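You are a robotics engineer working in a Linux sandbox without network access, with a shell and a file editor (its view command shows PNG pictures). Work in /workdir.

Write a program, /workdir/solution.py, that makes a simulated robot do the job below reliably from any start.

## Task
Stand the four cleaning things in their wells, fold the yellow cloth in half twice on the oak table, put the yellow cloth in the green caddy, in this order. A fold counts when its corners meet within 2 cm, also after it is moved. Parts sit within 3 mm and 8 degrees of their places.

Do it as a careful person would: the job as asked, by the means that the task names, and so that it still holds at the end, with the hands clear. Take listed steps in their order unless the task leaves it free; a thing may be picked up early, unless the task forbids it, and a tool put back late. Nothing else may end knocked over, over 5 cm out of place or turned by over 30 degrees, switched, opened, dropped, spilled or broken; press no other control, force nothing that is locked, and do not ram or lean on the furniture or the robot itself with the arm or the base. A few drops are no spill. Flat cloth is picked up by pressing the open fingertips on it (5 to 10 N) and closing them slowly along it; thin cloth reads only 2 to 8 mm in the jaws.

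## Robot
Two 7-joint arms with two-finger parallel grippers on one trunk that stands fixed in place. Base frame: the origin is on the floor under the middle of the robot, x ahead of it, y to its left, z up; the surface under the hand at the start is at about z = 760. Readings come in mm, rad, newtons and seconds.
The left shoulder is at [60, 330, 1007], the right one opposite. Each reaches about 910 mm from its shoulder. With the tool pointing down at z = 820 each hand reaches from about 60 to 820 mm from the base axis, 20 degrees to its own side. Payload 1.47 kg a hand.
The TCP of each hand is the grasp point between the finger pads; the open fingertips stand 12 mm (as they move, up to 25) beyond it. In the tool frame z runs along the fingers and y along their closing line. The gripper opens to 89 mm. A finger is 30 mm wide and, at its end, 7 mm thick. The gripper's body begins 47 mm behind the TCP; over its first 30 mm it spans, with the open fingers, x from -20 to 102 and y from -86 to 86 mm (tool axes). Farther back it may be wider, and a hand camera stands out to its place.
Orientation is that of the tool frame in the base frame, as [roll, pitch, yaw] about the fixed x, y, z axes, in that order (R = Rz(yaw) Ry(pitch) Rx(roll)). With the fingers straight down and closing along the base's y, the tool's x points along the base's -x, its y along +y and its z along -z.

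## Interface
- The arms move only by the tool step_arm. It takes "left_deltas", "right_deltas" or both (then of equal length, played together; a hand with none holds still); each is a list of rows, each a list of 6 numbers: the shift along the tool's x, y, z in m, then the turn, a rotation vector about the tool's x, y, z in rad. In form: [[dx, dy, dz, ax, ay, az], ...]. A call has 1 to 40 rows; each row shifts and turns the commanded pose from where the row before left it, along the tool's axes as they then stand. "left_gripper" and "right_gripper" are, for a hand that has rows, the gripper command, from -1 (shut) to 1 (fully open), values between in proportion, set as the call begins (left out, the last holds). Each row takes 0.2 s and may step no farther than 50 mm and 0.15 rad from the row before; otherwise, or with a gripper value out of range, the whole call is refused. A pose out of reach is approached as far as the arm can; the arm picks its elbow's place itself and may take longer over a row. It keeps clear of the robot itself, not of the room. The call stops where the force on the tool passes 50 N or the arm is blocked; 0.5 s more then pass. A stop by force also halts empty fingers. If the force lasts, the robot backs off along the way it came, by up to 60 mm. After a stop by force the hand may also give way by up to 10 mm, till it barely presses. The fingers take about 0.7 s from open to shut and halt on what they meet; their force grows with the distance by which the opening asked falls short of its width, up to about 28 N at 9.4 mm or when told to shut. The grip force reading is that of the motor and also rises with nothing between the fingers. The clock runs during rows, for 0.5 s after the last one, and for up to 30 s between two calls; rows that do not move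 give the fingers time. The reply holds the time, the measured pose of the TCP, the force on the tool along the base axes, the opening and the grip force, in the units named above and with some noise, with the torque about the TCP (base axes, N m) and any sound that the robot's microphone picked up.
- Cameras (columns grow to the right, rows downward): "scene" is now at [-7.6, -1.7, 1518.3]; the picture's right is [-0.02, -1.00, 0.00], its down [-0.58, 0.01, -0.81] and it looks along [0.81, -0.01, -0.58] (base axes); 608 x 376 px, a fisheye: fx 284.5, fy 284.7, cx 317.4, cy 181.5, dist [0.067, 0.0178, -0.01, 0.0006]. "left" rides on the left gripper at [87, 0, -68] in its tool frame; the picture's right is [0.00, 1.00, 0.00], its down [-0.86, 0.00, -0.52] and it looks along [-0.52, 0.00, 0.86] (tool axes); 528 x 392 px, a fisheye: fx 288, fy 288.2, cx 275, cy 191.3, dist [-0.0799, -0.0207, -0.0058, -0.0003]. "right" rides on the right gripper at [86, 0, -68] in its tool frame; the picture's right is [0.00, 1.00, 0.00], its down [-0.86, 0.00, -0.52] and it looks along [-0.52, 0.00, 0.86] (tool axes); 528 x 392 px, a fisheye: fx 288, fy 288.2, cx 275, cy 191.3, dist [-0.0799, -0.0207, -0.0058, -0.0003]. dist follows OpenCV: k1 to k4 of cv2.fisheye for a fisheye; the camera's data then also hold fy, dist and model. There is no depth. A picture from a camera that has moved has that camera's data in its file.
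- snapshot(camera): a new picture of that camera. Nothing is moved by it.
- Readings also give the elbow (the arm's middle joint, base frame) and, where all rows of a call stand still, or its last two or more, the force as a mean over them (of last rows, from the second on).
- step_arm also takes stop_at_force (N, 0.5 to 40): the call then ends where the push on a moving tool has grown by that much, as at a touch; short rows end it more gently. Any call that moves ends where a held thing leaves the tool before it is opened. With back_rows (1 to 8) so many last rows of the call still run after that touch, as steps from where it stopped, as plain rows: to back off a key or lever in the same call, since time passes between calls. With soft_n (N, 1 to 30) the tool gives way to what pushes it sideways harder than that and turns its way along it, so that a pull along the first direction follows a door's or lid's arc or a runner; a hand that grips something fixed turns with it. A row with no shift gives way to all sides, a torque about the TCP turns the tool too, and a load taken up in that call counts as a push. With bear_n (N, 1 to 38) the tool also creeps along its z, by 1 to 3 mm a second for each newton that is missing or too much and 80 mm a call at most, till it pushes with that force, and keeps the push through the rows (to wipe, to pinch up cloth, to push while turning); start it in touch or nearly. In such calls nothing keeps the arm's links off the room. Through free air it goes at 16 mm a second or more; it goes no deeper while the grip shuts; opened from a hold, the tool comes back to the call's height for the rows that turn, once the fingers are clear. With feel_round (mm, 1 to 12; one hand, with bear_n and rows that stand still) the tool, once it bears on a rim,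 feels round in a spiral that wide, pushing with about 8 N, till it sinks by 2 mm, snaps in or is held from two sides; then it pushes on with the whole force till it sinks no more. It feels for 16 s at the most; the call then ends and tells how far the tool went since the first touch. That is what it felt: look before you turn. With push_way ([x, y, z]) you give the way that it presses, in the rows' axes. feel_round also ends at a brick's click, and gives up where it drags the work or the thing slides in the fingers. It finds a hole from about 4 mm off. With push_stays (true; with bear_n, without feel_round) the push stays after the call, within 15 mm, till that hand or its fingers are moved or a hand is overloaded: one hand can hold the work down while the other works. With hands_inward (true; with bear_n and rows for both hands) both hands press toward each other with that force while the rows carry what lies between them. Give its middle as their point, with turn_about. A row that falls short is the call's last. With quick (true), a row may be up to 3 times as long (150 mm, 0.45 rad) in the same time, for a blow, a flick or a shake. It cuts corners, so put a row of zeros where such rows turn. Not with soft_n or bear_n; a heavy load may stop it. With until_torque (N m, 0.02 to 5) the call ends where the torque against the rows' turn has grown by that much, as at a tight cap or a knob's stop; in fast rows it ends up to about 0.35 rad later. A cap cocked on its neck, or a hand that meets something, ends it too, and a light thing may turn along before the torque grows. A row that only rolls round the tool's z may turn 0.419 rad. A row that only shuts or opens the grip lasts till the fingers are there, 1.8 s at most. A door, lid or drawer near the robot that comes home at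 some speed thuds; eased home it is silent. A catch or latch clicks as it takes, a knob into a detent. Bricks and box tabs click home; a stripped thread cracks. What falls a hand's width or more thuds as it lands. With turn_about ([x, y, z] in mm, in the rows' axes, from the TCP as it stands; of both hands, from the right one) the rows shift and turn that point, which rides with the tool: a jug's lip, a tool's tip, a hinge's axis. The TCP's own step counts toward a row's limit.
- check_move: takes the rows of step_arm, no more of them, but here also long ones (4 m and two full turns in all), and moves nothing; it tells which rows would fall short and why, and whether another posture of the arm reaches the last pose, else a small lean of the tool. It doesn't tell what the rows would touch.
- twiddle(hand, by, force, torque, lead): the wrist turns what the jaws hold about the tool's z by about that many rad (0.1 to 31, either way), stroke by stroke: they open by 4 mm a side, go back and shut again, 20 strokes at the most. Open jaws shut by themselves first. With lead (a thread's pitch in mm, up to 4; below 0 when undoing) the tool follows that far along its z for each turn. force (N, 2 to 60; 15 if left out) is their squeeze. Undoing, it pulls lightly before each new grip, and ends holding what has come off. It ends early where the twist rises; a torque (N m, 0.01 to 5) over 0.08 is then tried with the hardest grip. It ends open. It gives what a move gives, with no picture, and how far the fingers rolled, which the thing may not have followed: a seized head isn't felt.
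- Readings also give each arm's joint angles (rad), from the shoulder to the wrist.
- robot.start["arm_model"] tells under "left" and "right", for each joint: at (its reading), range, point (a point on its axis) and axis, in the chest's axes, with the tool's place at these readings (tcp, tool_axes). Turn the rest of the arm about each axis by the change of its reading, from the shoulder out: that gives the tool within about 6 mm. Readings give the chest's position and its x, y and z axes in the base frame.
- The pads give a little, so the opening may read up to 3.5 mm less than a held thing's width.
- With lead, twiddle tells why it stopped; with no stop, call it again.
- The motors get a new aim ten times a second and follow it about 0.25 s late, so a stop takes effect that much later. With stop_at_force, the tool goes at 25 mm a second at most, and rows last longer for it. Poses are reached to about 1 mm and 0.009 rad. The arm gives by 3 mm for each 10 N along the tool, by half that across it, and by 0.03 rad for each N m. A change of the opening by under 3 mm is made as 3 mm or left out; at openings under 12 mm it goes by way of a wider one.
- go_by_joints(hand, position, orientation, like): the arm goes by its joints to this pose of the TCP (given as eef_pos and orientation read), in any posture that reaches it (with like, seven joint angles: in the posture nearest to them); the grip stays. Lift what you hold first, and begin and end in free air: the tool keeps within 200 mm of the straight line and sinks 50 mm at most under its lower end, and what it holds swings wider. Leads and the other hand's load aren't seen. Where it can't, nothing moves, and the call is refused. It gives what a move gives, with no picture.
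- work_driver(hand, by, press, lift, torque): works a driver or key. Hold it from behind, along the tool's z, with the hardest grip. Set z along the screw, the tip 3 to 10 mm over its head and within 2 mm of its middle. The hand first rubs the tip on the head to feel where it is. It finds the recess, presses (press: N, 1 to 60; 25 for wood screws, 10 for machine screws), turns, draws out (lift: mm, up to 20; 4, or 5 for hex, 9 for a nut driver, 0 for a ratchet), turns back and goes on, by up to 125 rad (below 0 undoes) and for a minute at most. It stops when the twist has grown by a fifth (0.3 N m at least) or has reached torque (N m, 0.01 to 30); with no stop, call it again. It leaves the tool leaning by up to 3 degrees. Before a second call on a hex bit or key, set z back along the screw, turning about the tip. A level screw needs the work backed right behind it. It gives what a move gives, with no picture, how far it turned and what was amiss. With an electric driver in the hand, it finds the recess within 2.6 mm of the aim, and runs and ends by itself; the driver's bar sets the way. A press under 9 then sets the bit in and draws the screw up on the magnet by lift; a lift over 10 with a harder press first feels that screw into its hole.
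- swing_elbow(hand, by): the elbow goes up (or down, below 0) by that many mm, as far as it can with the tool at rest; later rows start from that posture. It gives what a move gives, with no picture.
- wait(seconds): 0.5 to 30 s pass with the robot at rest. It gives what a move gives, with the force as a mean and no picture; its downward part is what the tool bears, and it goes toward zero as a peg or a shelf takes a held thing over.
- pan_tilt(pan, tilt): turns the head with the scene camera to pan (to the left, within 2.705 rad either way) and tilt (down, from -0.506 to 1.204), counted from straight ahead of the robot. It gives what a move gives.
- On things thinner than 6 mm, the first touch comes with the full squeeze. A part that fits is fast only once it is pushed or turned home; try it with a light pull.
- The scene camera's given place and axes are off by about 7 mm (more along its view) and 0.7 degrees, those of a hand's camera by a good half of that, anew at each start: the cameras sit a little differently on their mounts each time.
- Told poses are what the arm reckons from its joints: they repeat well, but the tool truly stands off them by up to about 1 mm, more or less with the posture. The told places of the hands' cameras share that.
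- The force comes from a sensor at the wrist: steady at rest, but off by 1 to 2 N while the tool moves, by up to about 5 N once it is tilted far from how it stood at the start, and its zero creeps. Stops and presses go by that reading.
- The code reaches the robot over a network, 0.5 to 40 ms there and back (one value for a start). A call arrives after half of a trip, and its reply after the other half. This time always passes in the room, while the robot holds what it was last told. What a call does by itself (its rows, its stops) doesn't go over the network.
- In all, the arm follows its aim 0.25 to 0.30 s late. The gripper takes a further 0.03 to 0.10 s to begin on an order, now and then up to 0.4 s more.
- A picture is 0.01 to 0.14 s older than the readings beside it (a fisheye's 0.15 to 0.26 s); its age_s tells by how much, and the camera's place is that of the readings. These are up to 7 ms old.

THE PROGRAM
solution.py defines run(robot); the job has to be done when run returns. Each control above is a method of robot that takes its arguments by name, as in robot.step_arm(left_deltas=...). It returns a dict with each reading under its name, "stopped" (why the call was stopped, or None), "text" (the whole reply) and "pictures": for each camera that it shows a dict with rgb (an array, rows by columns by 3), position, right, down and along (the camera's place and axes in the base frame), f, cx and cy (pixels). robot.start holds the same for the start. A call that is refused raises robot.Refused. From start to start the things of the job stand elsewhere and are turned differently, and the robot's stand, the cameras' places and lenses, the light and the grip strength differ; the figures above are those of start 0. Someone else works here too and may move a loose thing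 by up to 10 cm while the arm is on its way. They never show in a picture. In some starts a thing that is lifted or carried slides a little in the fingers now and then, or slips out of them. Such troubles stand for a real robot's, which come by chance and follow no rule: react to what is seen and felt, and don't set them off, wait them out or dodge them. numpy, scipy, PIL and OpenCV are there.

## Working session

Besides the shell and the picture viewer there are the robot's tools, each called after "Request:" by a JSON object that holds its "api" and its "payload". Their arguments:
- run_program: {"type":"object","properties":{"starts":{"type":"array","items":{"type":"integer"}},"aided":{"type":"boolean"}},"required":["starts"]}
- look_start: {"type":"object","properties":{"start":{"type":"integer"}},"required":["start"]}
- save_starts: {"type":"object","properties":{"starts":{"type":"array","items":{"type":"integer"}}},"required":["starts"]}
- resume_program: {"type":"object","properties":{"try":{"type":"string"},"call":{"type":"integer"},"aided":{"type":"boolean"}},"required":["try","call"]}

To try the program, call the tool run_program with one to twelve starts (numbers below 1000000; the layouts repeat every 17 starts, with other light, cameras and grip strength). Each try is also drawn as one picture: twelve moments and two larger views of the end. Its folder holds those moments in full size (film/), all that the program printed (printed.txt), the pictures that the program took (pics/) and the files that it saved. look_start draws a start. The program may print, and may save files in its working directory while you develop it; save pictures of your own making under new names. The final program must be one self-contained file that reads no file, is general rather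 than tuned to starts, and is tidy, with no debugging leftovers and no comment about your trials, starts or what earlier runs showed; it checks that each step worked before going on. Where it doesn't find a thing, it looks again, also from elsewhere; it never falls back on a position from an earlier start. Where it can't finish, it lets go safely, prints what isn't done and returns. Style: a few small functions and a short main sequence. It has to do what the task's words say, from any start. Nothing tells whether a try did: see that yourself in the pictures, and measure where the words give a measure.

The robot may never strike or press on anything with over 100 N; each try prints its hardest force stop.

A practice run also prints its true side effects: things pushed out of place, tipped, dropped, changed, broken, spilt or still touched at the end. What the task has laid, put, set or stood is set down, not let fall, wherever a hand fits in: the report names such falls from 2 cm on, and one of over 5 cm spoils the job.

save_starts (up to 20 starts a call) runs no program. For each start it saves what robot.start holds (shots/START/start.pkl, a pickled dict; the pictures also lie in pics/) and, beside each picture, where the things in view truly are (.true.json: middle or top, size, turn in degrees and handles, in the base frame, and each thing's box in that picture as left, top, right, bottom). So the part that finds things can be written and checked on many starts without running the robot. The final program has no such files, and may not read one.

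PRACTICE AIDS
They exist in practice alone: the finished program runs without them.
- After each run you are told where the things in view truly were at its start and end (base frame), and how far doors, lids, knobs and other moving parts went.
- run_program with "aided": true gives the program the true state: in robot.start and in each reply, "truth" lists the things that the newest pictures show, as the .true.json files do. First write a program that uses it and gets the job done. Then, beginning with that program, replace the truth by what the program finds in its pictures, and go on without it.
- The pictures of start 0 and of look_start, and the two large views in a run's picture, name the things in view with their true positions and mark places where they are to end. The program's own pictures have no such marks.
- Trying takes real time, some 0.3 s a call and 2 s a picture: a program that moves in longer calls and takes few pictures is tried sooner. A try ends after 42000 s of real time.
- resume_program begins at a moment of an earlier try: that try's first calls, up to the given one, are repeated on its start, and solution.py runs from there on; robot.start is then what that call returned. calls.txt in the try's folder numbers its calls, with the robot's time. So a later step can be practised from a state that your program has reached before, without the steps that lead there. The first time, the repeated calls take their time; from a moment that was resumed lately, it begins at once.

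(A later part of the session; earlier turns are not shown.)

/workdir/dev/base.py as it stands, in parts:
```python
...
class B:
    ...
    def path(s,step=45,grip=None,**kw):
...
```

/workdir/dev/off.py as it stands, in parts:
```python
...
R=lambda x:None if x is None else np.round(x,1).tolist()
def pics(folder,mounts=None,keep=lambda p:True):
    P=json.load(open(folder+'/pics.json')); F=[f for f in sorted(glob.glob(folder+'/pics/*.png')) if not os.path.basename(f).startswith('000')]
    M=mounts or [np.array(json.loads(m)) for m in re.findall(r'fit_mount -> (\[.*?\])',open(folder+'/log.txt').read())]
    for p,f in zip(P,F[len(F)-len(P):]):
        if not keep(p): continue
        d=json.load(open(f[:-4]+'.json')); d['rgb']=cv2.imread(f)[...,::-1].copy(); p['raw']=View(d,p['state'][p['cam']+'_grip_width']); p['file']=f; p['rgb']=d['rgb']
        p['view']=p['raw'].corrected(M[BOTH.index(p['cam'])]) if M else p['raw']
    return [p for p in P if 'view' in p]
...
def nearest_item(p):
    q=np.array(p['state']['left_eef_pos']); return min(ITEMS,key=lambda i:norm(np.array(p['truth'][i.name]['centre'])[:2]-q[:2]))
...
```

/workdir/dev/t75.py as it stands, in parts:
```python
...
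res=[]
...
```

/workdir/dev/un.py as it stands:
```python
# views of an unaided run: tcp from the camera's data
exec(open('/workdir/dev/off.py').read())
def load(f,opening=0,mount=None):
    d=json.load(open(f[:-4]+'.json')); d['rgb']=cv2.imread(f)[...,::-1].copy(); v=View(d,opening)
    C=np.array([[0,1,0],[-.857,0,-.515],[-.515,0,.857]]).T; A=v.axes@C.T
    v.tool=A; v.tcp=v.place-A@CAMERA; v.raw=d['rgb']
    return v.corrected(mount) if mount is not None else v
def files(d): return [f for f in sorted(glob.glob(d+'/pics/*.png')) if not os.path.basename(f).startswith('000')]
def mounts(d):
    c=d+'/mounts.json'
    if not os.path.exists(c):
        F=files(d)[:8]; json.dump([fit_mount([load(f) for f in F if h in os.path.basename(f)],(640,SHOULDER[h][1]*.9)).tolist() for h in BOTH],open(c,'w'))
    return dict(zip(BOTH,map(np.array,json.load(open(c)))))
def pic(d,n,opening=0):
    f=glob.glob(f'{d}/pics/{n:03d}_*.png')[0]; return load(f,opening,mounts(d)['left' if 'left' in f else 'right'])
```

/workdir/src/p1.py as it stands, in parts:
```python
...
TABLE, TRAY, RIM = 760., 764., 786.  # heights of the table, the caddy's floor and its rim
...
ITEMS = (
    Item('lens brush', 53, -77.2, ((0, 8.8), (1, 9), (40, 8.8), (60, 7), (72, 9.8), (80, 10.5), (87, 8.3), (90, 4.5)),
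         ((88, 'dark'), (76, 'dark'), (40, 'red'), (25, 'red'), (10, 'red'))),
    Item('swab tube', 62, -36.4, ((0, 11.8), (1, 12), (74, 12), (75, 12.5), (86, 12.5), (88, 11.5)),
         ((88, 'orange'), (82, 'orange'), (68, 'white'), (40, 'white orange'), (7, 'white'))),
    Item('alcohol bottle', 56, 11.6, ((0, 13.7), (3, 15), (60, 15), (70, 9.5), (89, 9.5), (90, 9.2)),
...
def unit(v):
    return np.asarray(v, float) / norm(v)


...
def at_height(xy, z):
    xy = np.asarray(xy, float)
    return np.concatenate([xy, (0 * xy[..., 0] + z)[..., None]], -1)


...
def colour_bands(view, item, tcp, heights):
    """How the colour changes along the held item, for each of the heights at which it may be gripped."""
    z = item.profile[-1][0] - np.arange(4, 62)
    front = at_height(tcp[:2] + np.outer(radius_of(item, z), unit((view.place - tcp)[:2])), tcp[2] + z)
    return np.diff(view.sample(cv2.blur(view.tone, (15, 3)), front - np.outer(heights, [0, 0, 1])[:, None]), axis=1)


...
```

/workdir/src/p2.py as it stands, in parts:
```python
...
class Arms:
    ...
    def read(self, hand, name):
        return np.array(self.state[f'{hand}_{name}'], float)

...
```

View /workdir/v/a.png

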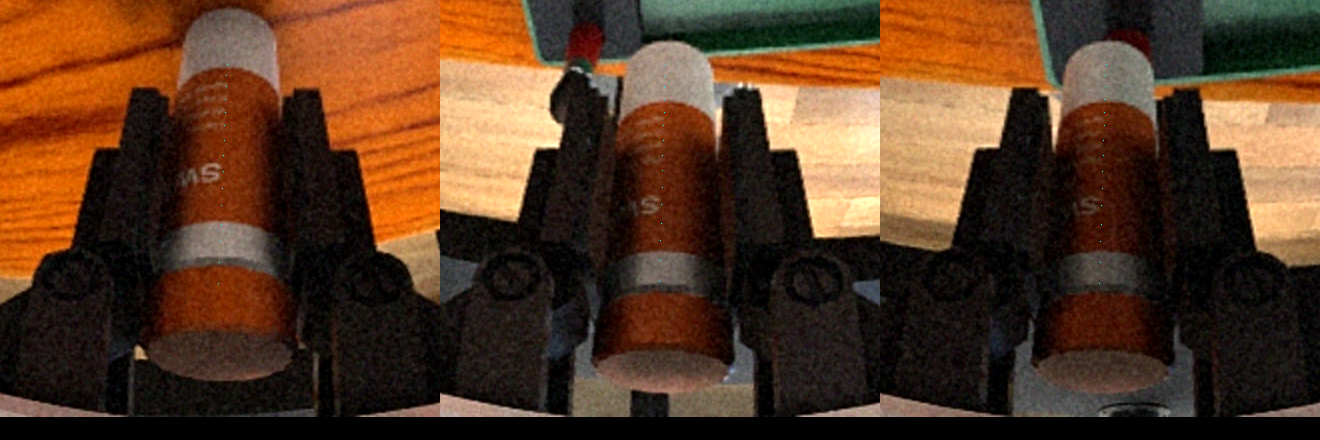

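```bash
cd /workdir; cat > dev/t84.py <<'E'
exec(open('/workdir/dev/off.py').read())
import pickle
out=[]
for d in sorted(glob.glob('runs/0[5-9]*_start*')):
    if not os.path.exists(d+'/pics.json') or not glob.glob(d+'/pics/*png'): continue
    P=json.load(open(d+'/pics.json')); ref=None
    for k,p in enumerate(P):
        if p['cam']!='left' or p['state']['left_grip_width']<12 or p['state']['left_gripper_force']<15: continue
        w=p['where'][-1:]
        if w not in(['pick_item'],['look_past_item']): continue
        item=nearest_item(p); t=p['truth'][item.name]; q=np.array(p['state']['left_eef_pos']); A=Rotation.from_euler('xyz',p['state']['left_orientation']).as_matrix()
        x=unit(A[:2,0]); c=np.array(t['centre']); rel=np.array([(c-q)[:2]@x,q[2]-c[2]+item.profile[-1][0]/2,t['tilt']])
        if w==['pick_item']: ref=(p['call'],rel,item)
        elif ref and ref[2]==item: out.append(dict(d=d,ref=ref[0],call=p['call'],item=item.name,rel=rel,rel0=ref[1]))
pickle.dump(out,open('/tmp/held84.pkl','wb')); print(len(out)); seen=set()
for o in out:
    e=o['rel']-o['rel0']
    if (abs(e[0])>2.5 or abs(e[1])>3 or o['rel'][2]>3) and (o['d'],o['ref'],round(e[0]/3),round(e[1]/3)) not in seen:
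        seen.add((o['d'],o['ref'],round(e[0]/3),round(e[1]/3))); print(o['d'][5:],o['call'],o['item'][:4],'dx,dz,tilt',R(e))
print(len({(o['d'],o['ref']) for o in out}))
E
python3 dev/t84.py
```

```text
849
057_start112 120 scre dx,dz,tilt [0.0, 4.0, 3.0]
057_start116 111 alco dx,dz,tilt [0.3, 4.1, 1.0]
057_start116 114 alco dx,dz,tilt [0.1, 4.7, 1.0]
057_start116 119 alco dx,dz,tilt [1.0, 11.1, 3.0]
060_start138 90 alco dx,dz,tilt [-0.3, 3.9, 1.0]
060_start138 124 scre dx,dz,tilt [-0.4, 5.0, 0.0]
060_start150 80 alco dx,dz,tilt [0.5, 3.9, 0.0]
066_start144 100 scre dx,dz,tilt [-1.8, 8.4, 13.0]
066_start144 108 scre dx,dz,tilt [-2.0, 10.6, 12.0]
066_start144 132 scre dx,dz,tilt [-2.5, 15.1, 10.0]
066_start144 143 scre dx,dz,tilt [-2.1, 17.3, 9.0]
066_start144 148 scre dx,dz,tilt [-2.7, 20.1, 9.0]
066_start144 164 scre dx,dz,tilt [-2.9, 22.8, 7.0]
066_start153 37 lens dx,dz,tilt [-0.0, 3.8, 0.0]
078_start166 79 alco dx,dz,tilt [1.1, 3.6, 1.0]
078_start168 79 alco dx,dz,tilt [0.1, 4.2, 2.0]
078_start168 82 alco dx,dz,tilt [0.4, 8.1, 4.0]
078_start172 83 alco dx,dz,tilt [0.8, 4.4, 1.0]
078_start172 104 scre dx,dz,tilt [0.6, 5.0, 1.0]
078_start172 112 scre dx,dz,tilt [0.6, 8.7, 3.0]
083_start144 211 scre dx,dz,tilt [0.1, 4.0, 1.0]
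083_start144 214 scre dx,dz,tilt [0.8, 4.5, 1.0]
091_start2 205 scre dx,dz,tilt [-0.1, 1.0, 5.0]
093_start4 38 lens dx,dz,tilt [1.2, 3.1, 0.0]
093_start4 41 lens dx,dz,tilt [0.6, 4.8, 1.0]
093_start8 121 scre dx,dz,tilt [-0.0, 1.4, 6.0]
312
```

```bash
cd /workdir && cat > dev/t85.py <<'E'
exec(open('/workdir/dev/un.py').read())
import pickle
out=pickle.load(open('/tmp/held84.pkl','rb')); res=[]
def ncc(bands,B): return (bands*B).sum((1,2))/norm(bands)/norm(B,axis=(1,2))
for d in sorted({o['d'] for o in out}):
    O=[o for o in out if o['d']==d]; calls={o['ref'] for o in O}|{o['call'] for o in O}
    P={p['call']:p for p in pics(d,keep=lambda p:p['call'] in calls)}
    for o in O:
        item=[i for i in ITEMS if i.name==o['item']][0]; a,b=P[o['ref']],P[o['call']]
        ta,tb=(np.array(p['state']['left_eef_pos']) for p in (a,b))
        bands=colour_bands(a['view'],item,ta,[o['rel0'][1]]); H=item.grip+np.arange(-4,42,.5); B=colour_bands(b['view'],item,tb,H)
        s=(bands*B).sum((1,2)); k=s.argmax(); n=ncc(bands,B)
        # the same with the item taken to be 9 mm aside (stands in for a sideways slide)
        side=[]
        for dx in (-9,9):
            B2=colour_bands(b['view'],item,tb+at_height(dx*unit((b['view'].place-tb)[:2]),0),H); k2=(bands*B2).sum((1,2)).argmax(); side+=[H[k2]-o['rel'][1],ncc(bands,B2)[k2]]
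        res.append((d[5:],o['call'],item.name[:4],H[k]-o['rel'][1],n[k],o['rel'][2],*side))
pickle.dump(res,open('/tmp/res85.pkl','wb'))
for name in sorted({r[2] for r in res}):
    Rr=[r for r in res if r[2]==name]; e=np.array([r[3] for r in Rr]); n=np.array([r[4] for r in Rr])
    print(name,len(Rr),'err',R(np.percentile(e,[0,5,50,95,100])),'ncc',np.percentile(n,[0,1,5,50]).round(2))
    S=np.array([r[6:8] for r in Rr]+[r[8:10] for r in Rr]); bad=S[:,0]>14; print('   sideways: false peaks',bad.sum(),'ncc',np.percentile(S[bad,1],[50,90,100]).round(2) if bad.any() else '')
print([(r[0],r[1],r[2],round(r[3],1),round(float(r[4]),2),int(r[5])) for r in sorted(res,key=lambda r:r[4])[:8]])
d='runs/094_start199'; item=ITEMS[1]; v=pic(d,65,24); bands=colour_bands(v,item,v.tcp,[v.tcp[2]-TABLE])
for n in (70,73):
    w=pic(d,n,24); B=colour_bands(w,item,w.tcp,item.grip+np.arange(-4,42,.5)); print(ncc(bands,B)[(bands*B).sum((1,2)).argmax()])
E
time python3 dev/t85.py
```

```text
alco 158 err [-1.5, -0.9, 0.2, 1.0, 2.5] ncc [0.77 0.81 0.84 0.94]
   sideways: false peaks 92 ncc [0.26 0.38 0.5 ]
lens 289 err [-1.7, -0.9, 0.2, 4.6, 10.2] ncc [0.39 0.42 0.45 0.77]
   sideways: false peaks 43 ncc [0.05 0.48 0.72]
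scre 190 err [-8.3, -7.7, -0.2, 0.7, 1.6] ncc [0.64 0.64 0.73 0.97]
   sideways: false peaks 54 ncc [0.27 0.32 0.54]
swab 212 err [-2.6, -1.5, 0.0, 0.7, 1.2] ncc [0.65 0.83 0.92 0.97]
   sideways: false peaks 184 ncc [0.39 0.58 0.74]
[('083_start165', 43, 'lens', np.float64(0.7), 0.39, 1), ('078_start174', 40, 'lens', np.float64(9.0), 0.41, 0), ('091_start15', 53, 'lens', np.float64(7.0), 0.42, 0), ('091_start15', 45, 'lens', np.float64(7.7), 0.42, 0), ('093_start26', 41, 'lens', np.float64(1.1), 0.42, 0), ('057_start111', 41, 'lens', np.float64(-1.7), 0.42, 0), ('093_start9', 64, 'lens', np.float64(-0.1), 0.43, 1), ('066_start151', 41, 'lens', np.float64(10.2), 0.43, 0)]
0.34833157
0.40891427
real	0m31.653s
user	0m28.720s
sys	0m0.617s
```

```bash
cd /workdir && ls && wc -l src/*.py solution.py
```

```text
__pycache__
dev
lg.py
mk.sh
mkr.sh
mont.py
old
pics
runs
shots
solution.py
src
start0
summ.py
tops.py
v
v.sh
   349 src/p1.py
   143 src/p2.py
   309 src/p3.py
   113 src/p4.py
   415 src/p5.py
    37 src/p6.py
  1366 solution.py
  2732 total
```

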